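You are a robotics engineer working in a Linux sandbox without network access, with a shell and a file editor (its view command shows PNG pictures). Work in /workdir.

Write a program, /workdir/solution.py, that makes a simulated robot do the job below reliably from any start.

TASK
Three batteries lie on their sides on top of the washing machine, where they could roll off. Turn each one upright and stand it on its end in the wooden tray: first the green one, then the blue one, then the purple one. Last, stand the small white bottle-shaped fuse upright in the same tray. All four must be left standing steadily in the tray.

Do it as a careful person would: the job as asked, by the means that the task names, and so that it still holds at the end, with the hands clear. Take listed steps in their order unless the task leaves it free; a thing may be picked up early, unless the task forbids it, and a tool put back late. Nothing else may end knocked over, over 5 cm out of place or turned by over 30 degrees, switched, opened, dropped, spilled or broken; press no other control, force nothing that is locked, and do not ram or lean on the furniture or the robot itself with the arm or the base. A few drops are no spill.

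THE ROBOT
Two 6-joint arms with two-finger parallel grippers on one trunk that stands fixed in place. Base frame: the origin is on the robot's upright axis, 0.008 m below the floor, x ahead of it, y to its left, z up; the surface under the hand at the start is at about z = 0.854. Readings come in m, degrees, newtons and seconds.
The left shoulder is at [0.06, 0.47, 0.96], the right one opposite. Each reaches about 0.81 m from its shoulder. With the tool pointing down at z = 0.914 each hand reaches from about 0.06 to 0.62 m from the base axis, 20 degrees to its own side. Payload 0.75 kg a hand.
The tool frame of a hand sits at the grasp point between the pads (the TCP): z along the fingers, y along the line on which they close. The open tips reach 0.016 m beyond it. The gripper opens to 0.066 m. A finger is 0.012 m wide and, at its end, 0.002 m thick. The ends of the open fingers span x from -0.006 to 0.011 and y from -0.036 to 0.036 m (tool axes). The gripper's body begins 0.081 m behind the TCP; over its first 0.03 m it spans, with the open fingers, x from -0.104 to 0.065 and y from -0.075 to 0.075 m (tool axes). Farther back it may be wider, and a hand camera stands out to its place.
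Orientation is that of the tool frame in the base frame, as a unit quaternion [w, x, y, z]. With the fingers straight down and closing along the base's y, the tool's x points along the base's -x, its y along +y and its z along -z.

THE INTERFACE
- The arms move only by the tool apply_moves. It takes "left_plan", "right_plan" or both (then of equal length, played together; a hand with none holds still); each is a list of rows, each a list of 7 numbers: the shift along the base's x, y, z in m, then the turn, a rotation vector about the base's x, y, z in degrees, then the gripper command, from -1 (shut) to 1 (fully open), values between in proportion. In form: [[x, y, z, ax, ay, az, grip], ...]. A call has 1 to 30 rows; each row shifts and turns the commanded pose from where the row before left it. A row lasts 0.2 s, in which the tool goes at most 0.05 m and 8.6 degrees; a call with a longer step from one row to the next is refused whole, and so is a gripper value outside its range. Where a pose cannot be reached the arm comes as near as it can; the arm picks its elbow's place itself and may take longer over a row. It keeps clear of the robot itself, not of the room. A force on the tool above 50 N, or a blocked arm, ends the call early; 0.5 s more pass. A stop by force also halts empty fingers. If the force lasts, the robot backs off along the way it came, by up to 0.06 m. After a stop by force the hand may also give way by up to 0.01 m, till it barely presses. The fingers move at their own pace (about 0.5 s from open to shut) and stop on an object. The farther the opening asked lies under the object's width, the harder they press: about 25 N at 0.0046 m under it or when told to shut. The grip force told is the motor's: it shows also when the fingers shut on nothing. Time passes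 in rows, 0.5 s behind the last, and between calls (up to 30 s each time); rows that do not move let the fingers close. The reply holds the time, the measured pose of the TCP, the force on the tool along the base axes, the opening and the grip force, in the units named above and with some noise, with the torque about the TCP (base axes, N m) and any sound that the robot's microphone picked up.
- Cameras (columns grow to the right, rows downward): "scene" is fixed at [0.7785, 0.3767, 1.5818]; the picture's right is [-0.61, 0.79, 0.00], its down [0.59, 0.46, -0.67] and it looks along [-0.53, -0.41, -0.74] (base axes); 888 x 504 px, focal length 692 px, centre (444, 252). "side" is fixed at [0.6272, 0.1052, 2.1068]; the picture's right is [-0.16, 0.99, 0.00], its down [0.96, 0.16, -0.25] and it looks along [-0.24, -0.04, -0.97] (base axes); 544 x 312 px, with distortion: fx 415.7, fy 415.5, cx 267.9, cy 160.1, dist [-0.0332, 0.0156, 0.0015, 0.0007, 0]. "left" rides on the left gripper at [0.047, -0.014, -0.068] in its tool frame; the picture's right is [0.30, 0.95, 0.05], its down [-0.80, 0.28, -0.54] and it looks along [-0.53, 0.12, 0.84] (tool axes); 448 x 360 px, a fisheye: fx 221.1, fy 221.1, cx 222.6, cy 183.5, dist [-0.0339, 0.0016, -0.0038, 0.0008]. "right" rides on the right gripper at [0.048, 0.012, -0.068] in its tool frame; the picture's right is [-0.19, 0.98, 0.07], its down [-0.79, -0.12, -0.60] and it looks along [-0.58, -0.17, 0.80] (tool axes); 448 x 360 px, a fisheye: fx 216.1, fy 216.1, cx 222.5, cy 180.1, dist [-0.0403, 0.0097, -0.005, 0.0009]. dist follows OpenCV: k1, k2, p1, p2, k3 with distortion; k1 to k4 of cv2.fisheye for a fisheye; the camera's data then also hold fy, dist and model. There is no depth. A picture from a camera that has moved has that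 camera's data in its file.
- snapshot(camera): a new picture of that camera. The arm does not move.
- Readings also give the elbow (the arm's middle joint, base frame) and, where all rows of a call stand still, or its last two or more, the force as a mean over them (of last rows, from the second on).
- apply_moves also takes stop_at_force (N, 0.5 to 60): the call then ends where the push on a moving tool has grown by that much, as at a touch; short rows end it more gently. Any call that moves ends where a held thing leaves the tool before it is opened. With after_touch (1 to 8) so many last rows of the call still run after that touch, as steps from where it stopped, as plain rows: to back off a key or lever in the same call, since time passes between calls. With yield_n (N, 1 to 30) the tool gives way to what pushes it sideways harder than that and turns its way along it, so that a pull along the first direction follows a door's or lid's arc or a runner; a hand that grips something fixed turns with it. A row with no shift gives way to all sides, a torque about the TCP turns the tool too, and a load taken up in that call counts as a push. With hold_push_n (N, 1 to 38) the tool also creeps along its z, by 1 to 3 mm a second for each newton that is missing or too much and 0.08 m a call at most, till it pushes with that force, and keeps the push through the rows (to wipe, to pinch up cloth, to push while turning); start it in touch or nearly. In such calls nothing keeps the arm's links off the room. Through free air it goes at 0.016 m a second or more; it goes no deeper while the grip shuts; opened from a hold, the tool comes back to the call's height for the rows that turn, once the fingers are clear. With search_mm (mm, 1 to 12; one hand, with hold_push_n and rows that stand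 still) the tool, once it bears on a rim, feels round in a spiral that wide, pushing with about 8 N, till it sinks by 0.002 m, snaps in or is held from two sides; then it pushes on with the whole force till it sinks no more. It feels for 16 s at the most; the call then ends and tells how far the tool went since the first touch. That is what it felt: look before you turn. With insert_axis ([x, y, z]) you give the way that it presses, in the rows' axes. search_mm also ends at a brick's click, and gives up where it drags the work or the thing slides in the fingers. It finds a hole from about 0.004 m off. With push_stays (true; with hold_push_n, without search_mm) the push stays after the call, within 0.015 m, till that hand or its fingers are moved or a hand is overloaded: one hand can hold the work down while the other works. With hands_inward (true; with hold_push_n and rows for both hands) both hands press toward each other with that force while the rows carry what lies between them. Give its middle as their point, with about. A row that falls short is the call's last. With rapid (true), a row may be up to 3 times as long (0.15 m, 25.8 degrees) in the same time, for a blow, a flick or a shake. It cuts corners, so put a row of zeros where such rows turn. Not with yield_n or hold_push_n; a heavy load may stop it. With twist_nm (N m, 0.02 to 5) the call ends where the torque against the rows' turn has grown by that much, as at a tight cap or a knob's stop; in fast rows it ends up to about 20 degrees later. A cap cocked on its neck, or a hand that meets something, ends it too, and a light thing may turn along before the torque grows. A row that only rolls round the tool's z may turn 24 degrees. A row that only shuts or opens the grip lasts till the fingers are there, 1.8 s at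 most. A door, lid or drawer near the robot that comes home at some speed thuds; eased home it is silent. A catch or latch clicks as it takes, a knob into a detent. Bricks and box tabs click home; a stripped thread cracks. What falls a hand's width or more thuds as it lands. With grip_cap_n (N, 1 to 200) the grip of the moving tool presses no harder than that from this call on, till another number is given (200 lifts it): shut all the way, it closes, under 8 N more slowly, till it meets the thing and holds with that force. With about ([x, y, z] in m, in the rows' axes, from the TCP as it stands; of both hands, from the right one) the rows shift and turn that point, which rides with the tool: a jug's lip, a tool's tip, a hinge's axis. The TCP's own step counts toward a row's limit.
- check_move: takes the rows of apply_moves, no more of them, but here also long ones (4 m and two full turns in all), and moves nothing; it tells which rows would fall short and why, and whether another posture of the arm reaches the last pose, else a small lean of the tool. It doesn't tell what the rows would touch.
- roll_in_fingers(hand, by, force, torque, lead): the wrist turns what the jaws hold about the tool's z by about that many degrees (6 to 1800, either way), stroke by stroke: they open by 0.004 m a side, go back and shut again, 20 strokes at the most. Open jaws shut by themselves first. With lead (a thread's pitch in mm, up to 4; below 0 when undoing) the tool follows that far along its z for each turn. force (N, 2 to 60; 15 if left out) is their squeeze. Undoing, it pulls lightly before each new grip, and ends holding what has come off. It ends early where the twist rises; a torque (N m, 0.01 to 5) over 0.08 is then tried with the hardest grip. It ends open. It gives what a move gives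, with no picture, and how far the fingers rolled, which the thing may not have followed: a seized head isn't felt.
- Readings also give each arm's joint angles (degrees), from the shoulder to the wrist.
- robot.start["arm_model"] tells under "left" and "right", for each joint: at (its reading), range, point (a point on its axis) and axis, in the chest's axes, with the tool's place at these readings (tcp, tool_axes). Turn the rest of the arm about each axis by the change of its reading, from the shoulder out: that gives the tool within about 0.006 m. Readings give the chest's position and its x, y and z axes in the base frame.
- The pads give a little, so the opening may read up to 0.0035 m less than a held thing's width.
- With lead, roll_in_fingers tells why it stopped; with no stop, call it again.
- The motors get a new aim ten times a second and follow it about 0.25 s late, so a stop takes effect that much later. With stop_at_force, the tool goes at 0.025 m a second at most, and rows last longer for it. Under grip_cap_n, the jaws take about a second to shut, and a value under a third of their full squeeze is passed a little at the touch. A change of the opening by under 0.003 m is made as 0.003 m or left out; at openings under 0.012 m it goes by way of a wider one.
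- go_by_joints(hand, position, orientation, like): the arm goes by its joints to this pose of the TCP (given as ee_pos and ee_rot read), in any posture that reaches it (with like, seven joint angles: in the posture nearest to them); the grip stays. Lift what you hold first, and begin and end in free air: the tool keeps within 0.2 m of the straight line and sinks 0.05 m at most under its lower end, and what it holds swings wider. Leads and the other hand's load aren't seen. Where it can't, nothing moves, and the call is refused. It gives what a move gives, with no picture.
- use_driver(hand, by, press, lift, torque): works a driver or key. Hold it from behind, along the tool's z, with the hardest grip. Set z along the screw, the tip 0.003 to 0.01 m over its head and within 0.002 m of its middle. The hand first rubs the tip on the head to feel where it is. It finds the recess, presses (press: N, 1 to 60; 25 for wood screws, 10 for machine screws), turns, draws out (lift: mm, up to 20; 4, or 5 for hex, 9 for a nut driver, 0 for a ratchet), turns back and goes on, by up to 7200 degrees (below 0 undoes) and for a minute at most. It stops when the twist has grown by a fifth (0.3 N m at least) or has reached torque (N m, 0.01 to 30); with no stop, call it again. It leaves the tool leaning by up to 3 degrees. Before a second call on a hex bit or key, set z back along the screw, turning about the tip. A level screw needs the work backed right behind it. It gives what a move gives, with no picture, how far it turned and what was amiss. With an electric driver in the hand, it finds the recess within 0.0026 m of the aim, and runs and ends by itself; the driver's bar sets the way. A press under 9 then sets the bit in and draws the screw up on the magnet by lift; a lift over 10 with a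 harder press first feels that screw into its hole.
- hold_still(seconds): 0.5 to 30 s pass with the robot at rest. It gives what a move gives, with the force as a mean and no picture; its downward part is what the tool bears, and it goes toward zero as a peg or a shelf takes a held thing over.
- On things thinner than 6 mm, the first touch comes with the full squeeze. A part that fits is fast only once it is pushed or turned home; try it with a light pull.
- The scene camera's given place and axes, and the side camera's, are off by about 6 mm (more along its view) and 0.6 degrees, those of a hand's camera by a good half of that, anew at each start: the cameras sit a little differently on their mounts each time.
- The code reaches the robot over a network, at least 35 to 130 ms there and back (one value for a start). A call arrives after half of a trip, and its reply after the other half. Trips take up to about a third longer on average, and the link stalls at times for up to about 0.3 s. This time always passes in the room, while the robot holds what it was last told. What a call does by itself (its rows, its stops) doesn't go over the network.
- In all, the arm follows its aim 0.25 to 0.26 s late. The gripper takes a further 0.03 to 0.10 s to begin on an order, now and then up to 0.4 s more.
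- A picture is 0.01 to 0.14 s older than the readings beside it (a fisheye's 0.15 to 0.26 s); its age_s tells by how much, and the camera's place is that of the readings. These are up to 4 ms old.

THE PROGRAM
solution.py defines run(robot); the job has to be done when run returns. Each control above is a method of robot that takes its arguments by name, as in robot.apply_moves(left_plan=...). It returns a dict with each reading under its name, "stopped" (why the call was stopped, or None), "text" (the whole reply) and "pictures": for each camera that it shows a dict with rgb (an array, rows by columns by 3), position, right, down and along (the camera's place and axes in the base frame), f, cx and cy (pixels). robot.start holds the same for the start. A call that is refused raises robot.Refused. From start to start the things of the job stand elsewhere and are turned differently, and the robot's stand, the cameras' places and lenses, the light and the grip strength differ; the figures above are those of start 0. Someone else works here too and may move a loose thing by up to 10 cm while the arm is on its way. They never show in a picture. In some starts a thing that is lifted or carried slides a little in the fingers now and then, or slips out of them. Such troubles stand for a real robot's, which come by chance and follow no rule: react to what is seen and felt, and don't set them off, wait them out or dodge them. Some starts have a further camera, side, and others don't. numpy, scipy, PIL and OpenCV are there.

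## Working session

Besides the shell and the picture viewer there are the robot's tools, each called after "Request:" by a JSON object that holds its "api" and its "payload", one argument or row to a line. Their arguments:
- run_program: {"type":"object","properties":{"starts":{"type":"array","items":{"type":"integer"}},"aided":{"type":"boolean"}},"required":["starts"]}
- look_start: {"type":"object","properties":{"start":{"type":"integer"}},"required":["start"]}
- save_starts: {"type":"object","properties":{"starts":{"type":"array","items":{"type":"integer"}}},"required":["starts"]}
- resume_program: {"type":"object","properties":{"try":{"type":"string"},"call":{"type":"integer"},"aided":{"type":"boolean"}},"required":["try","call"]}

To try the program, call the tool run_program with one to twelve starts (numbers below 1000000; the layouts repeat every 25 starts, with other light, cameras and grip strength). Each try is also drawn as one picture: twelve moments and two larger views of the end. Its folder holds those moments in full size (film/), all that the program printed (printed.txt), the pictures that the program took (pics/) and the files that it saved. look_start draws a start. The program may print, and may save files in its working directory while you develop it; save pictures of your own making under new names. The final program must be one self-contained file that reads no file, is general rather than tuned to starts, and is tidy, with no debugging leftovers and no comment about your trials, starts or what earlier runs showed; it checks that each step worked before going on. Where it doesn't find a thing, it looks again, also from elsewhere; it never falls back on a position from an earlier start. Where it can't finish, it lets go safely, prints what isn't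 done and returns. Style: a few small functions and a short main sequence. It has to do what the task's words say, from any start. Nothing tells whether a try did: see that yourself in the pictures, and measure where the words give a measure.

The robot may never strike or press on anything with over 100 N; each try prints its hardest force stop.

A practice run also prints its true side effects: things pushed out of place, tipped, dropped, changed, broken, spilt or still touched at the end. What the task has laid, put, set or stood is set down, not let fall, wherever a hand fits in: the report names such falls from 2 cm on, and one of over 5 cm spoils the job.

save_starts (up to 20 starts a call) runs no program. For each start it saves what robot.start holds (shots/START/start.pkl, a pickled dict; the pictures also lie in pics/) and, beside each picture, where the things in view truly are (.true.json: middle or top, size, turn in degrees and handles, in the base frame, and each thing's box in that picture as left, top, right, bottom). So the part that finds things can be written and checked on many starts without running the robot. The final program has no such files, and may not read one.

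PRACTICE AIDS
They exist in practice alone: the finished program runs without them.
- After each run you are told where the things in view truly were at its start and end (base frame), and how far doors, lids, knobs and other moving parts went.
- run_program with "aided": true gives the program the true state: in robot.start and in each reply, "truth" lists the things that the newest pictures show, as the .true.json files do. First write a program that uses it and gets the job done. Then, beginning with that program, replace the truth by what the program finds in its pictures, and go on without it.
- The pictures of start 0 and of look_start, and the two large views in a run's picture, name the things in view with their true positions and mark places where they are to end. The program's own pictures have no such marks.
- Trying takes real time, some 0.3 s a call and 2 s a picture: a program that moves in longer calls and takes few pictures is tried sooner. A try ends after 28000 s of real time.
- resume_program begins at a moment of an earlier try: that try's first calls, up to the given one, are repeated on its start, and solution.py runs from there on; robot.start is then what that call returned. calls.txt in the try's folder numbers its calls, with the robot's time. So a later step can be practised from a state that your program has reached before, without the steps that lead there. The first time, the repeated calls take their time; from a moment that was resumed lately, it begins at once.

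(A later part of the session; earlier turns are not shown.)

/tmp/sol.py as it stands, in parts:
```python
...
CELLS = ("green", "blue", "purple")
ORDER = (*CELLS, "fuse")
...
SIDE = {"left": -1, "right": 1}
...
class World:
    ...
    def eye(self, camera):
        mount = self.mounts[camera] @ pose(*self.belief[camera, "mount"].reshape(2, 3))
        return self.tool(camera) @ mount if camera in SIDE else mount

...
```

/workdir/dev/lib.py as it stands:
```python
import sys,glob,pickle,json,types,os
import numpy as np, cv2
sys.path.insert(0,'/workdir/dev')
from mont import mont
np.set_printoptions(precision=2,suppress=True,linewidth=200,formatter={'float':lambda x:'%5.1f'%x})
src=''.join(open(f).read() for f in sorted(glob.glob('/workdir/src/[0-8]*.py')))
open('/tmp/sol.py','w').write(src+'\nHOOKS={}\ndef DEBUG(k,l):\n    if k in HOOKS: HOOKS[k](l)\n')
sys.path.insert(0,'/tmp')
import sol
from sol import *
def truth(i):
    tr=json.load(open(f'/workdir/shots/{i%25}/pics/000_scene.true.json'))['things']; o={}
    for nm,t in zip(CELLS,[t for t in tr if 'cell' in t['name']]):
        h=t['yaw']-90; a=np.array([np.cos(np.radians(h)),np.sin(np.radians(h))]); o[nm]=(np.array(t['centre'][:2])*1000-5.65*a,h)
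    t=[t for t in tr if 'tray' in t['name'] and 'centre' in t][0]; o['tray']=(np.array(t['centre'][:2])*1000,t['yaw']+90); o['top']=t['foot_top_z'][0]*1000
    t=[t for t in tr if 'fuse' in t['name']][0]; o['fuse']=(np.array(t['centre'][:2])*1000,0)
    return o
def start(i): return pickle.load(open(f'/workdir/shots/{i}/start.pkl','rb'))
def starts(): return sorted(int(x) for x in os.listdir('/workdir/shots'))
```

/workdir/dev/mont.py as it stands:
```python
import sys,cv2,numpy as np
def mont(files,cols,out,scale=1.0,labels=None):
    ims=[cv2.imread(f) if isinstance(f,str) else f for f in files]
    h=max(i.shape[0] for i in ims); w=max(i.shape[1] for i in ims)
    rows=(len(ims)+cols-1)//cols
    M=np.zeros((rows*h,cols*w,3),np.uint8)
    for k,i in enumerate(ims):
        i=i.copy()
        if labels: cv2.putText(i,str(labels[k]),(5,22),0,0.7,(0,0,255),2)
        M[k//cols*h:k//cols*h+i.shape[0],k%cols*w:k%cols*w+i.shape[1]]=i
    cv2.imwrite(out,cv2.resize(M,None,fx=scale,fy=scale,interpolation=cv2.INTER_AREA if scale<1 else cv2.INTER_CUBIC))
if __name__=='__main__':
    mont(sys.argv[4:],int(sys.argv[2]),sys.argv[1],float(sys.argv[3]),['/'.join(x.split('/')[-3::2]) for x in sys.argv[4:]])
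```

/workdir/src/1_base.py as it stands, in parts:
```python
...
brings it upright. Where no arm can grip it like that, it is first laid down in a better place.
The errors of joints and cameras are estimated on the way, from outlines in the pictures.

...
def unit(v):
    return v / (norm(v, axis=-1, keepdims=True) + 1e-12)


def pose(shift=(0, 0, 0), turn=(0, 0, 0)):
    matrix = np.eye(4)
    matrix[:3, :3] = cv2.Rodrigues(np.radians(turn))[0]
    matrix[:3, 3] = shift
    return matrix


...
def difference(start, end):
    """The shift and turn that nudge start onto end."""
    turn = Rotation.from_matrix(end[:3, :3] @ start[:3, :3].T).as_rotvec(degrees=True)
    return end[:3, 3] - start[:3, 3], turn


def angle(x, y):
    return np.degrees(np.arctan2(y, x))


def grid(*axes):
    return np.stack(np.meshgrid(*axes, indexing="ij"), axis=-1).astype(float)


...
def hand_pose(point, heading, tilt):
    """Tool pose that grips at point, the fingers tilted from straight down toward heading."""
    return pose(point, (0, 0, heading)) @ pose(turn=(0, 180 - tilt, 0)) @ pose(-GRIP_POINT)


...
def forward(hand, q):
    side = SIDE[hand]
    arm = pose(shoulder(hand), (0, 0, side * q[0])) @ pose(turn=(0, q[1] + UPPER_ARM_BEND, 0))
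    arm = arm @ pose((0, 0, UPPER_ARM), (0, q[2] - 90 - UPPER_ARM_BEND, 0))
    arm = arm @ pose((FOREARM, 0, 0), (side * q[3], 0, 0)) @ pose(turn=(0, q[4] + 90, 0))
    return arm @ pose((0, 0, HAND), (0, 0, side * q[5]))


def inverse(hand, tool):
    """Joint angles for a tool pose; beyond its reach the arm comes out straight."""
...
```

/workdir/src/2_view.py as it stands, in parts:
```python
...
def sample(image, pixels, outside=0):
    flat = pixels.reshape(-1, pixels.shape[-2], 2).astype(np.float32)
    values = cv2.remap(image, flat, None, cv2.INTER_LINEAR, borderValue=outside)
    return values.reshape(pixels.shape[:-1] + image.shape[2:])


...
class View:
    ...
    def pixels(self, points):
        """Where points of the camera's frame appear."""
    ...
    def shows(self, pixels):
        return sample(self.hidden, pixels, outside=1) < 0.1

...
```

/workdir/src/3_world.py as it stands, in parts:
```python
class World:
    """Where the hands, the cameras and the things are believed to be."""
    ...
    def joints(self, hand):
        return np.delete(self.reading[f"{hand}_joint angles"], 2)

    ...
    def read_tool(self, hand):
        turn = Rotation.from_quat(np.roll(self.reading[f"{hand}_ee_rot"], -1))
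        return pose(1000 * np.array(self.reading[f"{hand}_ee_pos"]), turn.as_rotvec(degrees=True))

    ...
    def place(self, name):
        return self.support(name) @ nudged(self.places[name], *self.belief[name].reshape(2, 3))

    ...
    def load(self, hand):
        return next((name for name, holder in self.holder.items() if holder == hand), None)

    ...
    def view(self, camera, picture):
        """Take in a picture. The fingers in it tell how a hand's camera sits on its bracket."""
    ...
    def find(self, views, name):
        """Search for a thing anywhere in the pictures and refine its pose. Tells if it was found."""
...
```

```bash
cd /workdir && for d in runs/004*; do echo $d; grep -E '^[lr] [0-9]' $d/printed.txt | head -8; done; cat > dev/t2.py <<'E'
from lib import *
for f in sorted(glob.glob('/workdir/runs/004*/log.pkl')):
    L=pickle.load(open(f,'rb')); w=World(L[0][4]); E=[];Q=[];C=[]
    for k,h,p,R,r in L:
        if k!='move': continue
        w.reading=r; q=w.joints(h); T=w.read_tool(h)
        E.append(np.r_[difference(forward(h,q),T)]); Q.append(inverse(h,T)-q); C.append(inverse(h,forward(h,q))-q)
    print(f[-20:],abs(np.array(E)).max(0),abs(np.array(Q)).max(0),abs(np.array(C)).max())
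print(r['text'])
import timeit
print(timeit.timeit(lambda:inverse(h,T),number=1000),timeit.timeit(lambda:forward(h,q),number=1000),timeit.timeit(lambda:hand_pose((1,2,3),3,4),number=1000))
E
cd dev && python3 t2.py
```

```text
runs/004_start26
l 0 [ 0.20  1.30  0.18  0.19  0.02  0.20] [ 0.04  1.04  0.15  0.23  0.05  0.08]
l 3 [ 0.16  1.13  0.48  0.18  0.10  0.18] [ 0.08  1.13  0.37  0.34  0.16  0.04]
l 6 [ 0.21  1.26  0.54  0.12  0.28  0.04] [ 0.24  1.24  0.65  0.06  0.37  0.23]
l 9 [ 0.06  1.26  0.04  1.43  0.04  1.36] [ 0.09  1.26  0.08  1.42  0.10  1.22]
r 0 [ 0.02  1.12  0.27  0.33  0.21  0.06] [ 0.02  0.93  0.05  0.19  0.17  0.10]
r 3 [ 0.17  1.24  0.29  0.04  0.11  0.15] [ 0.18  1.24  0.36  0.05  0.20  0.27]
runs/004_start29
l 0 [ 0.08  0.98  0.58  0.19  0.28  0.11] [ 0.04  1.10  0.38  0.29  0.17  0.07]
l 3 [ 0.11  1.25  0.13  0.16  0.00  0.22] [ 0.10  1.28  0.03  0.47  0.00  0.10]
l 6 [ 0.11  1.24  0.10  0.11  0.00  0.15] [ 0.05  1.24  0.16  0.31  0.08  0.09]
l 9 [ 0.11  1.18  0.63  0.49  0.31  0.18] [ 0.13  1.23  0.58  0.31  0.41  0.01]
r 0 [ 0.14  1.15  0.36  0.08  0.29  0.23] [ 0.17  1.08  0.49  0.00  0.31  0.31]
r 3 [ 0.22  1.06  0.47  0.17  0.32  0.12] [ 0.14  1.06  0.29  0.28  0.14  0.00]
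r 6 [ 0.07  1.22  0.15  0.16  0.15  0.12] [ 0.12  1.18  0.01  0.18  0.12  0.15]
r 9 [ 0.07  1.22  0.32  0.64  0.08  0.51] [ 0.04  1.23  0.30  0.94  0.13  0.95]
runs/004_start34
l 0 [ 0.06  1.05  0.17  0.09  0.16  0.05] [ 0.09  1.27  0.14  0.17  0.21  0.01]
l 3 [ 0.19  1.22  0.17  0.04  0.12  0.19] [ 0.14  1.05  0.37  0.08  0.18  0.06]
l 6 [ 0.12  1.08  0.47  0.09  0.22  0.00] [ 0.16  1.11  0.33  0.20  0.11  0.10]
r 0 [ 0.14  1.00  0.70  0.18  0.46  0.21] [ 0.09  1.06  0.53  0.28  0.29  0.16]
r 3 [ 0.14  1.25  0.21  0.10  0.11  0.41] [ 0.15  1.16  0.39  0.12  0.02  0.17]
runs/004_start43
l 0 [ 0.13  1.08  0.52  0.13  0.37  0.24] [ 0.05  1.09  0.35  0.15  0.28  0.07]
l 3 [ 0.12  1.21  0.15  0.15  0.19  0.29] [ 0.12  1.27  0.09  0.29  0.12  0.06]
l 9 [ 0.02  1.28  0.07  0.78  0.12  0.62] [ 0.05  1.36  0.27  0.50  0.07  0.49]
r 0 [ 0.13  1.22  0.05  0.12  0.15  0.19] [ 0.18  1.16  0.31  0.10  0.30  0.12]
r 3 [ 0.17  1.13  0.23  0.01  0.29  0.25] [ 0.20  1.09  0.28  0.09  0.31  0.22]
r 6 [ 0.09  1.17  0.16  0.09  0.05  0.04] [ 0.12  1.24  0.01  0.08  0.03  0.06]
runs/004_start55
l 0 [ 0.10  1.16  0.24  0.29  0.20  0.20] [ 0.06  1.04  0.55  0.34  0.38  0.01]
l 3 [ 0.13  0.99  0.40  0.12  0.15  0.15] [ 0.15  1.14  0.33  0.22  0.13  0.31]
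l 6 [ 0.08  1.12  0.30  0.53  0.26  0.32] [ 0.02  1.23  0.10  0.41  0.07  0.12]
r 0 [ 0.10  1.09  0.13  0.33  0.02  0.02] [ 0.15  1.02  0.34  0.31  0.23  0.05]
r 3 [ 0.15  1.05  0.14  0.07  0.04  0.34] [ 0.14  1.22  0.03  0.28  0.09  0.25]
r 9 [ 1.00  1.25  1.00  1.50  1.50  1.50] [ 1.00  1.25  1.00  1.50  1.50  1.50]
/004_start26/log.pkl [  0.6   0.9   0.9   0.2   0.2   0.2] [  0.1   0.4   0.9   0.2   0.5   0.2] 1.6697754290362354e-13
/004_start29/log.pkl [  0.7   0.7   1.0   0.1   0.2   0.1] [  0.1   0.2   0.4   0.3   0.3   0.4] 8.526512829121202e-14
/004_start34/log.pkl [  0.8   0.8   1.4   0.2   0.1   0.2] [  0.1   0.4   0.7   0.5   0.4   0.6] 1.2079226507921703e-13
/004_start43/log.pkl [  0.7   0.7   1.0   0.1   0.2   0.2] [  0.1   0.2   0.3   0.3   0.2   0.3] 1.4210854715202004e-13
/004_start55/log.pkl [  0.6   0.8   0.9   0.1   0.2   0.1] [  0.1   0.3   0.6   0.4   0.3   0.5] 2.7355895326763857e-13
time: 160.4
left_ee_pos: [0.2172, 0.2644, 1.0601]
left_ee_rot: [-0.005, 0.42, 0.907, -0.003]
left_wrist_force: [4.5, -8.0, 0.4]
left_mean force: [4.75, -8.1, 1.2]
left_moment: [-0.23, -0.31, 0.05]
left_finger_gap: 0.0656
left_gripper_force: 0.2
left_joint angles: [52.2, -18.7, 0.0, 109.3, 0.5, 89.8, 2.5]
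left_elbow: [0.0362, 0.5009, 1.2629]
right_ee_pos: [0.2224, -0.2703, 1.0686]
right_ee_rot: [-0.007, -0.423, 0.906, 0.009]
right_wrist_force: [6.9, 9.7, 4.9]
right_mean force: [6.18, 9.02, 4.71]
right_moment: [0.33, -0.13, 0.01]
right_finger_gap: 0.0659
right_gripper_force: 0.0
right_joint angles: [49.9, -19.0, 0.0, 108.0, 1.3, 91.4, -0.2]
right_elbow: [0.0329, -0.5021, 1.2631]
right joints allow a turn about the tool's z of: [170.0, -170.0]
chest position: [-0.0002, 0.0, 0.9599]
chest axes: [[1.0, 0.0, 0.0], [0.0, 1.0, 0.0], [0.0, 0.0, 1.0]]
0.0346545350002998 0.0472135439995327 0.020798815000489412
```

```bash
cd /workdir && cat > dev/t3.py <<'E'
from lib import *
# cache found worlds + views of all start pictures
out={}
for i in map(int,sys.argv[2:]):
    s=start(i); w=World(s); views=[w.view(c,p) for c,p in sorted(s['pictures'].items(),key=lambda a:a[0] in SIDE)]
    for n in ('tray',*ORDER): w.find(views,n)
    w.reading={k:v for k,v in s.items() if k!='pictures'}
    out[i]=w.__dict__
pickle.dump(out,open(sys.argv[1],'wb'))
E
cd dev && (OMP_NUM_THREADS=1 python3 t3.py /tmp/w0.pkl $(seq 0 19) & OMP_NUM_THREADS=1 python3 t3.py /tmp/w1.pkl $(seq 20 39); wait)
cat >> lib.py <<'E'
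def cached(i):
    d=pickle.load(open('/tmp/w%d.pkl'%(i//20),'rb'))[i]; s=start(i); w=World(s); w.__dict__.update(d)
    return w,[w.view(c,p) for c,p in sorted(s['pictures'].items(),key=lambda a:a[0] in SIDE)]
E
cat > t4.py <<'E'
from lib import *
ims=[]
for i in map(int,sys.argv[1:]):
    w,views=cached(i); t=truth(i)
    for n in CELLS:
        P=w.place(n)
        if np.cos(np.radians(angle(*P[:2,2])-t[n][1]))<0: P=P@pose(turn=(180,0,0))
        for c in ('scene','side','left','right'):
            v=[v for v in views if v.camera==c]
            if not v: ims.append(np.zeros((80,160,3),np.uint8)); continue
            v=v[0]; M=inv(w.eye(c))@P; ac=unit(np.cross(M[:3,3],M[:3,2]))
            g=grid(np.arange(-20,20,.5),np.arange(-40,40,.5))
            px=v.pixels(M[:3,3]+g[...,:1]*ac+g[...,1:]*M[:3,2])
            im=np.uint8(np.clip(sample(v.rgb,px)*215,0,255))[...,::-1].copy(); im[0]=0; im[:,0]=0; ims.append(im)
mont(ims,12,'/workdir/pics/a.png',1.0)
E
python3 t4.py 0 1 2 3 4 5 6 7 8 9 10 11 12 13
```

```text
(no output)
```

View /workdir/pics/a.png

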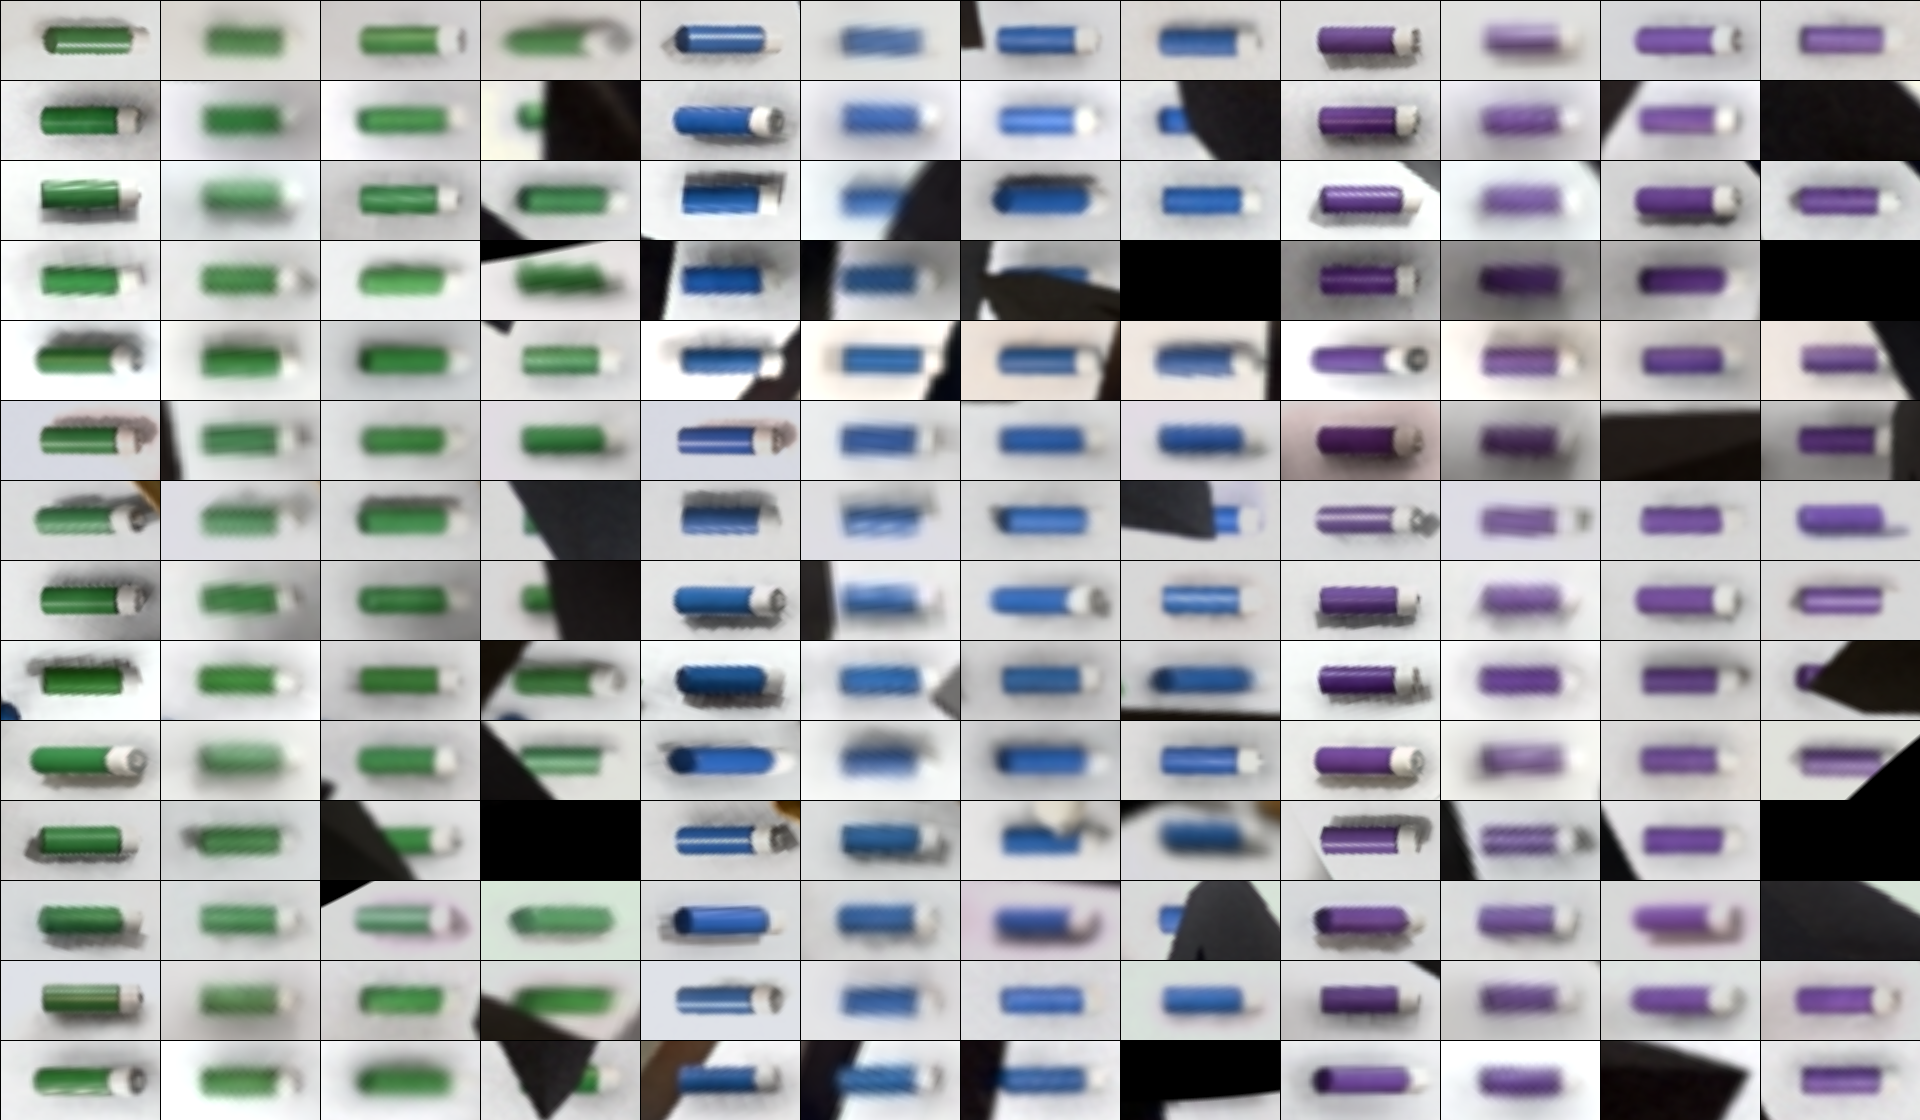

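```bash
cd /workdir/dev && cat > t5.py <<'E'
from lib import *
R=[]
for i in starts():
    w,views=cached(i); t=truth(i)
    for n in CELLS:
        P=w.place(n)
        if np.cos(np.radians(angle(*P[:2,2])-t[n][1]))<0: P=P@pose(turn=(180,0,0))
        for v in views:
            M=inv(w.eye(v.camera))@P; c,a=M[:3,3],M[:3,2]; ac=unit(np.cross(c,a)); tow=np.cross(ac,a)
            if tow@c>0: tow=-tow
            z=np.outer([1,-1],[22.5,24,25.5])[...,None]*a+c
            pts=np.stack([z+6*tow,z+10*ac,z-10*ac],1)
            px=v.pixels(pts); s=sample(v.shade,px).mean(-1); ok=v.shows(px).all()
            viv=sample(v.like['plain'],px[:,1:]).min()
            R.append((i,n,v.camera,v.focal/norm(c),ok,viv,s))
pickle.dump(R,open('/tmp/pol.pkl','wb'))
E
python3 t5.py; cat > t6.py <<'E'
from lib import *
R=pickle.load(open('/tmp/pol.pkl','rb'))
for k in (0,0.5,1):
  for usev in (0,1):
    S={};per={}
    for i,n,c,sc,ok,viv,s in R:
        S.setdefault((i,n),0)
        if not ok or (usev and viv<0.5): continue
        r=s[:,0]-k*s[:,1:].mean(1); e=np.tanh((r[0]-r[1])/0.15); S[i,n]+=e*min(sc,1.5); per.setdefault(c,[]).append(e)
    print(k,usev,{c:(len(v),int((np.array(v)<0).sum())) for c,v in per.items()},[(a,round(float(b),2)) for a,b in sorted(S.items(),key=lambda a:a[1])[:6]])
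E
python3 t6.py
```

```text
0 0 {'scene': (114, 60), 'side': (109, 51), 'right': (58, 11), 'left': (102, 22)} [((29, 'purple'), -1.23), ((21, 'purple'), -0.9), ((5, 'purple'), -0.83), ((10, 'blue'), -0.79), ((5, 'green'), -0.79), ((39, 'blue'), -0.75)]
0 1 {'scene': (110, 57), 'side': (108, 51), 'right': (58, 11), 'left': (101, 22)} [((29, 'purple'), -1.23), ((21, 'purple'), -0.9), ((5, 'purple'), -0.83), ((10, 'blue'), -0.79), ((5, 'green'), -0.79), ((39, 'blue'), -0.75)]
0.5 0 {'scene': (114, 31), 'side': (109, 32), 'right': (58, 8), 'left': (102, 9)} [((15, 'purple'), -0.92), ((24, 'purple'), -0.42), ((5, 'purple'), -0.4), ((35, 'purple'), -0.37), ((39, 'blue'), -0.12), ((28, 'green'), -0.02)]
0.5 1 {'scene': (110, 30), 'side': (108, 31), 'right': (58, 8), 'left': (101, 9)} [((15, 'purple'), -0.92), ((24, 'purple'), -0.42), ((5, 'purple'), -0.4), ((39, 'blue'), -0.12), ((35, 'purple'), -0.03), ((28, 'green'), -0.02)]
1 0 {'scene': (114, 15), 'side': (109, 15), 'right': (58, 4), 'left': (102, 5)} [((15, 'purple'), -0.83), ((13, 'blue'), -0.5), ((24, 'purple'), -0.19), ((35, 'purple'), -0.18), ((3, 'blue'), 0.0), ((28, 'blue'), 0.0)]
1 1 {'scene': (110, 13), 'side': (108, 14), 'right': (58, 4), 'left': (101, 5)} [((15, 'purple'), -0.83), ((24, 'purple'), -0.19), ((3, 'blue'), 0.0), ((13, 'blue'), 0.0), ((28, 'blue'), 0.0), ((38, 'blue'), 0.0)]
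```

```bash
cd /workdir/dev && cat > t5.py <<'E'
from lib import *
R=[]
for i in starts():
    w,views=cached(i); t=truth(i)
    for n in CELLS:
        P=w.place(n)
        if np.cos(np.radians(angle(*P[:2,2])-t[n][1]))<0: P=P@pose(turn=(180,0,0))
        for v in views:
            M=inv(w.eye(v.camera))@P; c,a=M[:3,3],M[:3,2]; ac=unit(np.cross(c,a)); tow=np.cross(ac,a)
            if tow@c>0: tow=-tow
            g=grid(np.arange(-40,41),np.arange(-14,15)); h=np.sqrt((49-g[...,1:]**2).clip(0))
            px=v.pixels(c+g[...,:1]*a+g[...,1:]*ac+h*tow)
            R.append((i,n,v.camera,v.focal/norm(c),v.shows(px),sample(v.like['plain'],px),sample(v.rgb,px),unit(c)@a))
pickle.dump(R,open('/tmp/pol.pkl','wb'))
E
python3 t5.py; cat > t6.py <<'E'
from lib import *
R=pickle.load(open('/tmp/pol.pkl','rb'))
def ends(x): return np.array([x[40:],x[40::-1]])
def feats(rgb):
    s=ends(np.log(rgb.mean(-1)+1e-3)); y=ends(np.log((rgb[...,0]+1e-3)/(rgb[...,2]+1e-3)))
    f={}
    for z0,z1 in((21,24),(22,26),(23,28)):
        for fl in (8,9,10):
            c=s[:,z0:z1,12:17].mean((1,2)); F=s[:,z0:z1][:,:,[14-fl,14+fl]].mean(1)
            f['ridge',z0,fl]=c-F.mean(1)
            f['ridgemin',z0,fl]=c-F.min(1)
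            f['flank',z0,fl]=-F.mean(1)
    for z0,z1 in((23,31),(24,34),(26,34)):
        p=s[:,z0:z1,4:25]
        f['lap',z0]=0.15*np.log(abs(ndimage.gaussian_laplace(p,(0.01,1.5,1.5),axes=(1,2)) if 0 else np.array([ndimage.gaussian_laplace(q-q.mean(),1.5) for q in p])).mean((1,2))+0.002)
        f['grad',z0]=0.15*np.log(np.hypot(*np.gradient(p,axis=(1,2))).mean((1,2))+0.004)
        f['gradx',z0]=0.15*np.log(abs(np.gradient(p,axis=2)).mean((1,2))+0.004)
    return {k:v[0]-v[1] for k,v in f.items()}
D=[(i,n,c,sc,feats(rgb)) for i,n,c,sc,ok,pl,rgb,cs in R if ends(ok&(pl>0.5))[:,24:31,4:25].mean()>0.9]
def ev(fn,name):
    S={(i,n):0 for i,n,*_ in R};per={}
    for i,n,c,sc,f in D:
        e=fn(f); S[i,n]+=e*min(sc,1.5); per.setdefault(c,[]).append(e)
    print(name,{c:(len(v),int((np.array(v)<0).sum())) for c,v in per.items()},[(a[0],a[1][0],round(float(b),2)) for a,b in sorted(S.items(),key=lambda a:a[1]) if b!=0][:5])
T=lambda x:np.tanh(x/0.15)
for k in D[0][4]: ev(lambda f:T(f[k]),k)
ev(lambda f:T(f['ridge',22,9])+T(f['gradx',24]),'both')
ev(lambda f:T(f['ridge',22,9])+T(f['gradx',26]),'both')
ev(lambda f:T(f['ridge',22,9])+T(f['gradx',26])+T(f['flank',22,9]),'three')
ev(lambda f:T(f['ridge',22,9])+T(f['flank',22,9]),'rf')
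E
python3 t6.py
```

```text
('ridge', 21, 8) {'scene': (102, 4), 'side': (109, 9), 'right': (59, 4), 'left': (101, 7)} [(15, 'p', -0.87), (0, 'g', -0.08), (14, 'p', 0.12), (29, 'b', 0.26), (23, 'g', 0.35)]
('ridgemin', 21, 8) {'scene': (102, 1), 'side': (109, 4), 'right': (59, 1), 'left': (101, 7)} [(15, 'p', -0.88), (14, 'p', 0.26), (23, 'g', 0.41), (26, 'p', 0.43), (17, 'b', 0.45)]
('flank', 21, 8) {'scene': (102, 15), 'side': (109, 21), 'right': (59, 4), 'left': (101, 13)} [(19, 'p', -1.65), (14, 'p', -1.3), (3, 'p', -0.79), (18, 'b', -0.64), (17, 'b', -0.59)]
('ridge', 21, 9) {'scene': (102, 8), 'side': (109, 9), 'right': (59, 4), 'left': (101, 6)} [(15, 'p', -1.13), (0, 'g', -0.15), (24, 'p', 0.06), (14, 'p', 0.13), (29, 'b', 0.28)]
('ridgemin', 21, 9) {'scene': (102, 2), 'side': (109, 6), 'right': (59, 1), 'left': (101, 7)} [(15, 'p', -1.24), (17, 'b', 0.24), (14, 'p', 0.25), (23, 'g', 0.41), (26, 'p', 0.43)]
('flank', 21, 9) {'scene': (102, 13), 'side': (109, 21), 'right': (59, 5), 'left': (101, 13)} [(19, 'p', -1.52), (14, 'p', -1.34), (17, 'b', -0.64), (3, 'p', -0.53), (18, 'b', -0.45)]
('ridge', 21, 10) {'scene': (102, 11), 'side': (109, 12), 'right': (59, 4), 'left': (101, 7)} [(15, 'p', -1.29), (0, 'g', -0.32), (24, 'p', -0.18), (14, 'p', 0.1), (29, 'b', 0.26)]
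('ridgemin', 21, 10) {'scene': (102, 3), 'side': (109, 7), 'right': (59, 2), 'left': (101, 9)} [(15, 'p', -1.33), (17, 'b', 0.07), (14, 'p', 0.18), (0, 'g', 0.32), (29, 'b', 0.39)]
('flank', 21, 10) {'scene': (102, 15), 'side': (109, 20), 'right': (59, 3), 'left': (101, 13)} [(19, 'p', -1.46), (14, 'p', -1.39), (17, 'b', -0.67), (3, 'p', -0.53), (21, 'b', -0.45)]
('ridge', 22, 8) {'scene': (102, 4), 'side': (109, 10), 'right': (59, 2), 'left': (101, 5)} [(15, 'p', -0.71), (14, 'p', 0.15), (29, 'b', 0.27), (24, 'p', 0.32), (23, 'g', 0.33)]
('ridgemin', 22, 8) {'scene': (102, 0), 'side': (109, 4), 'right': (59, 1), 'left': (101, 5)} [(15, 'p', 0.03), (14, 'p', 0.26), (23, 'g', 0.41), (26, 'p', 0.42), (29, 'b', 0.56)]
('flank', 22, 8) {'scene': (102, 15), 'side': (109, 19), 'right': (59, 4), 'left': (101, 12)} [(19, 'p', -1.7), (14, 'p', -1.28), (3, 'p', -0.94), (24, 'b', -0.71), (10, 'g', -0.69)]
('ridge', 22, 9) {'scene': (102, 8), 'side': (109, 13), 'right': (59, 3), 'left': (101, 6)} [(15, 'p', -1.01), (24, 'p', -0.01), (14, 'p', 0.1), (29, 'b', 0.22), (23, 'g', 0.32)]
('ridgemin', 22, 9) {'scene': (102, 1), 'side': (109, 5), 'right': (59, 1), 'left': (101, 5)} [(15, 'p', -0.31), (14, 'p', 0.18), (23, 'g', 0.41), (26, 'p', 0.42), (29, 'b', 0.44)]
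('flank', 22, 9) {'scene': (102, 15), 'side': (109, 19), 'right': (59, 4), 'left': (101, 13)} [(19, 'p', -1.62), (14, 'p', -1.36), (3, 'p', -0.72), (24, 'b', -0.67), (17, 'b', -0.65)]
('ridge', 22, 10) {'scene': (102, 13), 'side': (109, 14), 'right': (59, 5), 'left': (101, 6)} [(15, 'p', -1.16), (24, 'p', -0.2), (14, 'p', 0.07), (29, 'b', 0.15), (23, 'g', 0.26)]
('ridgemin', 22, 10) {'scene': (102, 3), 'side': (109, 8), 'right': (59, 3), 'left': (101, 8)} [(15, 'p', -0.67), (14, 'p', 0.12), (29, 'b', 0.31), (23, 'g', 0.41), (26, 'p', 0.42)]
('flank', 22, 10) {'scene': (102, 16), 'side': (109, 19), 'right': (59, 3), 'left': (101, 15)} [(19, 'p', -1.56), (14, 'p', -1.42), (24, 'b', -0.72), (17, 'b', -0.67), (21, 'b', -0.67)]
('ridge', 23, 8) {'scene': (102, 6), 'side': (109, 13), 'right': (59, 4), 'left': (101, 6)} [(15, 'p', -0.29), (24, 'p', -0.07), (35, 'p', 0.11), (14, 'p', 0.14), (29, 'b', 0.27)]
('ridgemin', 23, 8) {'scene': (102, 1), 'side': (109, 4), 'right': (59, 1), 'left': (101, 6)} [(35, 'p', 0.12), (15, 'p', 0.15), (14, 'p', 0.21), (10, 'p', 0.3), (26, 'p', 0.41)]
('flank', 23, 8) {'scene': (102, 15), 'side': (109, 19), 'right': (59, 4), 'left': (101, 13)} [(19, 'p', -1.75), (14, 'p', -1.25), (3, 'p', -1.06), (24, 'b', -0.85), (10, 'g', -0.78)]
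('ridge', 23, 9) {'scene': (102, 14), 'side': (109, 19), 'right': (59, 4), 'left': (101, 8)} [(15, 'p', -0.57), (24, 'p', -0.27), (35, 'p', -0.08), (14, 'p', 0.07), (29, 'b', 0.17)]
('ridgemin', 23, 9) {'scene': (102, 1), 'side': (109, 11), 'right': (59, 3), 'left': (101, 8)} [(35, 'p', -0.27), (15, 'p', 0.06), (14, 'p', 0.11), (10, 'p', 0.16), (29, 'b', 0.36)]
('flank', 23, 9) {'scene': (102, 15), 'side': (109, 20), 'right': (59, 4), 'left': (101, 13)} [(19, 'p', -1.71), (14, 'p', -1.38), (3, 'p', -0.9), (24, 'b', -0.89), (21, 'b', -0.8)]
('ridge', 23, 10) {'scene': (102, 16), 'side': (109, 22), 'right': (59, 6), 'left': (101, 11)} [(15, 'p', -0.78), (24, 'p', -0.41), (35, 'p', -0.33), (14, 'p', 0.03), (12, 'b', 0.04)]
('ridgemin', 23, 10) {'scene': (102, 6), 'side': (109, 15), 'right': (59, 5), 'left': (101, 9)} [(35, 'p', -0.6), (15, 'p', -0.13), (14, 'p', 0.06), (24, 'p', 0.07), (10, 'p', 0.11)]
('flank', 23, 10) {'scene': (102, 17), 'side': (109, 21), 'right': (59, 6), 'left': (101, 16)} [(19, 'p', -1.66), (14, 'p', -1.44), (24, 'b', -0.9), (21, 'b', -0.89), (3, 'p', -0.81)]
('lap', 23) {'scene': (102, 25), 'side': (109, 23), 'right': (59, 20), 'left': (101, 35)} [(10, 'g', -0.85), (23, 'b', -0.84), (35, 'p', -0.58), (23, 'p', -0.46), (29, 'g', -0.36)]
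('grad', 23) {'scene': (102, 25), 'side': (109, 23), 'right': (59, 21), 'left': (101, 36)} [(10, 'g', -0.81), (23, 'b', -0.76), (35, 'p', -0.55), (23, 'p', -0.46), (29, 'g', -0.35)]
('gradx', 23) {'scene': (102, 25), 'side': (109, 20), 'right': (59, 15), 'left': (101, 27)} [(10, 'g', -0.8), (35, 'p', -0.5), (23, 'b', -0.46), (23, 'p', -0.44), (24, 'b', -0.28)]
('lap', 24) {'scene': (102, 22), 'side': (109, 19), 'right': (59, 17), 'left': (101, 27)} [(10, 'g', -0.86), (23, 'b', -0.62), (35, 'p', -0.59), (23, 'p', -0.43), (27, 'g', -0.33)]
('grad', 24) {'scene': (102, 24), 'side': (109, 24), 'right': (59, 19), 'left': (101, 30)} [(10, 'g', -0.79), (23, 'b', -0.67), (35, 'p', -0.59), (23, 'p', -0.45), (18, 'p', -0.26)]
('gradx', 24) {'scene': (102, 23), 'side': (109, 16), 'right': (59, 12), 'left': (101, 23)} [(10, 'g', -0.8), (35, 'p', -0.56), (23, 'p', -0.43), (23, 'b', -0.36), (27, 'g', -0.29)]
('lap', 26) {'scene': (102, 21), 'side': (109, 16), 'right': (59, 10), 'left': (101, 20)} [(10, 'g', -0.87), (35, 'p', -0.6), (23, 'p', -0.39), (23, 'b', -0.38), (27, 'g', -0.28)]
('grad', 26) {'scene': (102, 19), 'side': (109, 21), 'right': (59, 12), 'left': (101, 21)} [(10, 'g', -0.85), (35, 'p', -0.61), (23, 'p', -0.43), (23, 'b', -0.35), (18, 'b', -0.26)]
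('gradx', 26) {'scene': (102, 21), 'side': (109, 16), 'right': (59, 12), 'left': (101, 17)} [(10, 'g', -0.84), (35, 'p', -0.61), (23, 'p', -0.38), (27, 'g', -0.25), (18, 'p', -0.22)]
both {'scene': (102, 0), 'side': (109, 0), 'right': (59, 0), 'left': (101, 3)} [(15, 'p', -0.77), (35, 'p', -0.08), (14, 'p', 0.23), (10, 'g', 0.39), (26, 'p', 0.58)]
both {'scene': (102, 0), 'side': (109, 0), 'right': (59, 0), 'left': (101, 3)} [(15, 'p', -0.78), (35, 'p', -0.12), (14, 'p', 0.22), (10, 'g', 0.34), (26, 'p', 0.59)]
three {'scene': (102, 10), 'side': (109, 4), 'right': (59, 0), 'left': (101, 5)} [(14, 'p', -1.14), (15, 'p', -0.65), (10, 'g', -0.24), (23, 'p', 0.37), (35, 'p', 0.43)]
rf {'scene': (102, 1), 'side': (109, 8), 'right': (59, 1), 'left': (101, 4)} [(14, 'p', -1.26), (15, 'p', -0.88), (19, 'p', -0.43), (39, 'p', 0.14), (17, 'b', 0.26)]
```

```bash
cd /workdir/dev && python3 - <<'E'
from lib import *
s=start(0)
for h in SIDE:
    m=s['arm_model'][h]
    print(h,[ (j['range']) for j in (m['joints'] if isinstance(m,dict) and 'joints' in m else m)] if 1 else m)
names={}
for i in starts():
    seen={}
    for f in glob.glob(f'/workdir/shots/{i}/pics/*.true.json'):
        for t in json.load(open(f))['things']:
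            if 'foot_top_z' in t and t['foot_top_z'][0]>0.83 and not any(k in t['name'] for k in('cell','tray','fuse')): seen[t['name'],tuple(t['centre'])]=t
    tr=truth(i)['tray'][0]
    print(i,tr,[(t['name'][:10],int(t['centre'][0]*1000),int(t['centre'][1]*1000),[int(1000*x) for x in t['size']]) for t in seen.values() if 'tree' not in t['name']])
E
```

```text
Traceback (most recent call last):
  File "<stdin>", line 5, in <module>
TypeError: string indices must be integers, not 'str'
```

```bash
cd /workdir/dev && python3 - <<'E'
from lib import *
s=start(0)
for h in SIDE:
    m=s['arm_model'][h]
    print(h,m['range'])
for i in starts():
    seen={}
    for f in glob.glob(f'/workdir/shots/{i}/pics/*.true.json'):
        for t in json.load(open(f))['things']:
            if 'foot_top_z' in t and t['foot_top_z'][0]>0.83 and not any(k in t['name'] for k in('cell','tray','fuse')): seen[t['name'],tuple(t['centre'])]=t
    tr=truth(i)['tray'][0]
    o=[(t['name'][:8],int(t['centre'][0]*1000),int(t['centre'][1]*1000),*[int(1000*x) for x in t['size'][1:]]) for t in seen.values() if 'tree' not in t['name']]
    if o: print(i,tr.astype(int),*o)
E
```

```text
left [[-175.0, 175.0], [-104.0, 70.0], [0.0, 0.0], [2.0, 178.0], [-175.0, 175.0], [-105.0, 126.0], [-175.0, 175.0]]
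right [[-175.0, 175.0], [-104.0, 70.0], [0.0, 0.0], [2.0, 178.0], [-175.0, 175.0], [-105.0, 126.0], [-175.0, 175.0]]
1 [547  39] ('beaker', 673, 270, 76, 95)
2 [498  43] ('beaker', 703, 219, 76, 95)
4 [538   9] ('beaker', 712, 147, 76, 95)
6 [538  83] ('beaker', 613, 305, 76, 95)
7 [537  38] ('beaker', 692, 244, 76, 95)
8 [543  96] ('lid', 693, 311, 50, 36) ('fabric s', 693, 311, 66, 263)
9 [515 126] ('gel for ', 586, 339, 26, 112)
11 [535  75] ('lid', 778, 231, 57, 52) ('furnitur', 778, 231, 57, 195)
13 [608  47] ('beaker', 704, 275, 76, 95)
15 [561  83] ('box of p', 647, 304, 26, 105) ('lid', 771, -134, 104, 9) ('stain po', 771, -134, 97, 117)
17 [594  41] ('lid', 625, 238, 57, 52) ('furnitur', 625, 238, 57, 195)
18 [574 -69] ('box of p', 786, -214, 26, 105)
19 [551  36] ('beaker', 704, 213, 76, 95) ('lid', 747, -163, 111, 9) ('stain po', 747, -163, 102, 124)
23 [571 -26] ('beaker', 686, 184, 76, 95)
26 [547  39] ('beaker', 673, 270, 76, 95) ('lid', 799, 226, 57, 52)
27 [498  43] ('beaker', 730, 2, 76, 95)
31 [538  83] ('beaker', 613, 305, 76, 95)
32 [537  38] ('beaker', 692, 244, 76, 95)
33 [543  96] ('lid', 693, 310, 50, 36) ('fabric s', 693, 310, 66, 263)
34 [515 126] ('gel for ', 586, 339, 26, 112)
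38 [608  47] ('beaker', 704, 275, 76, 95)
```

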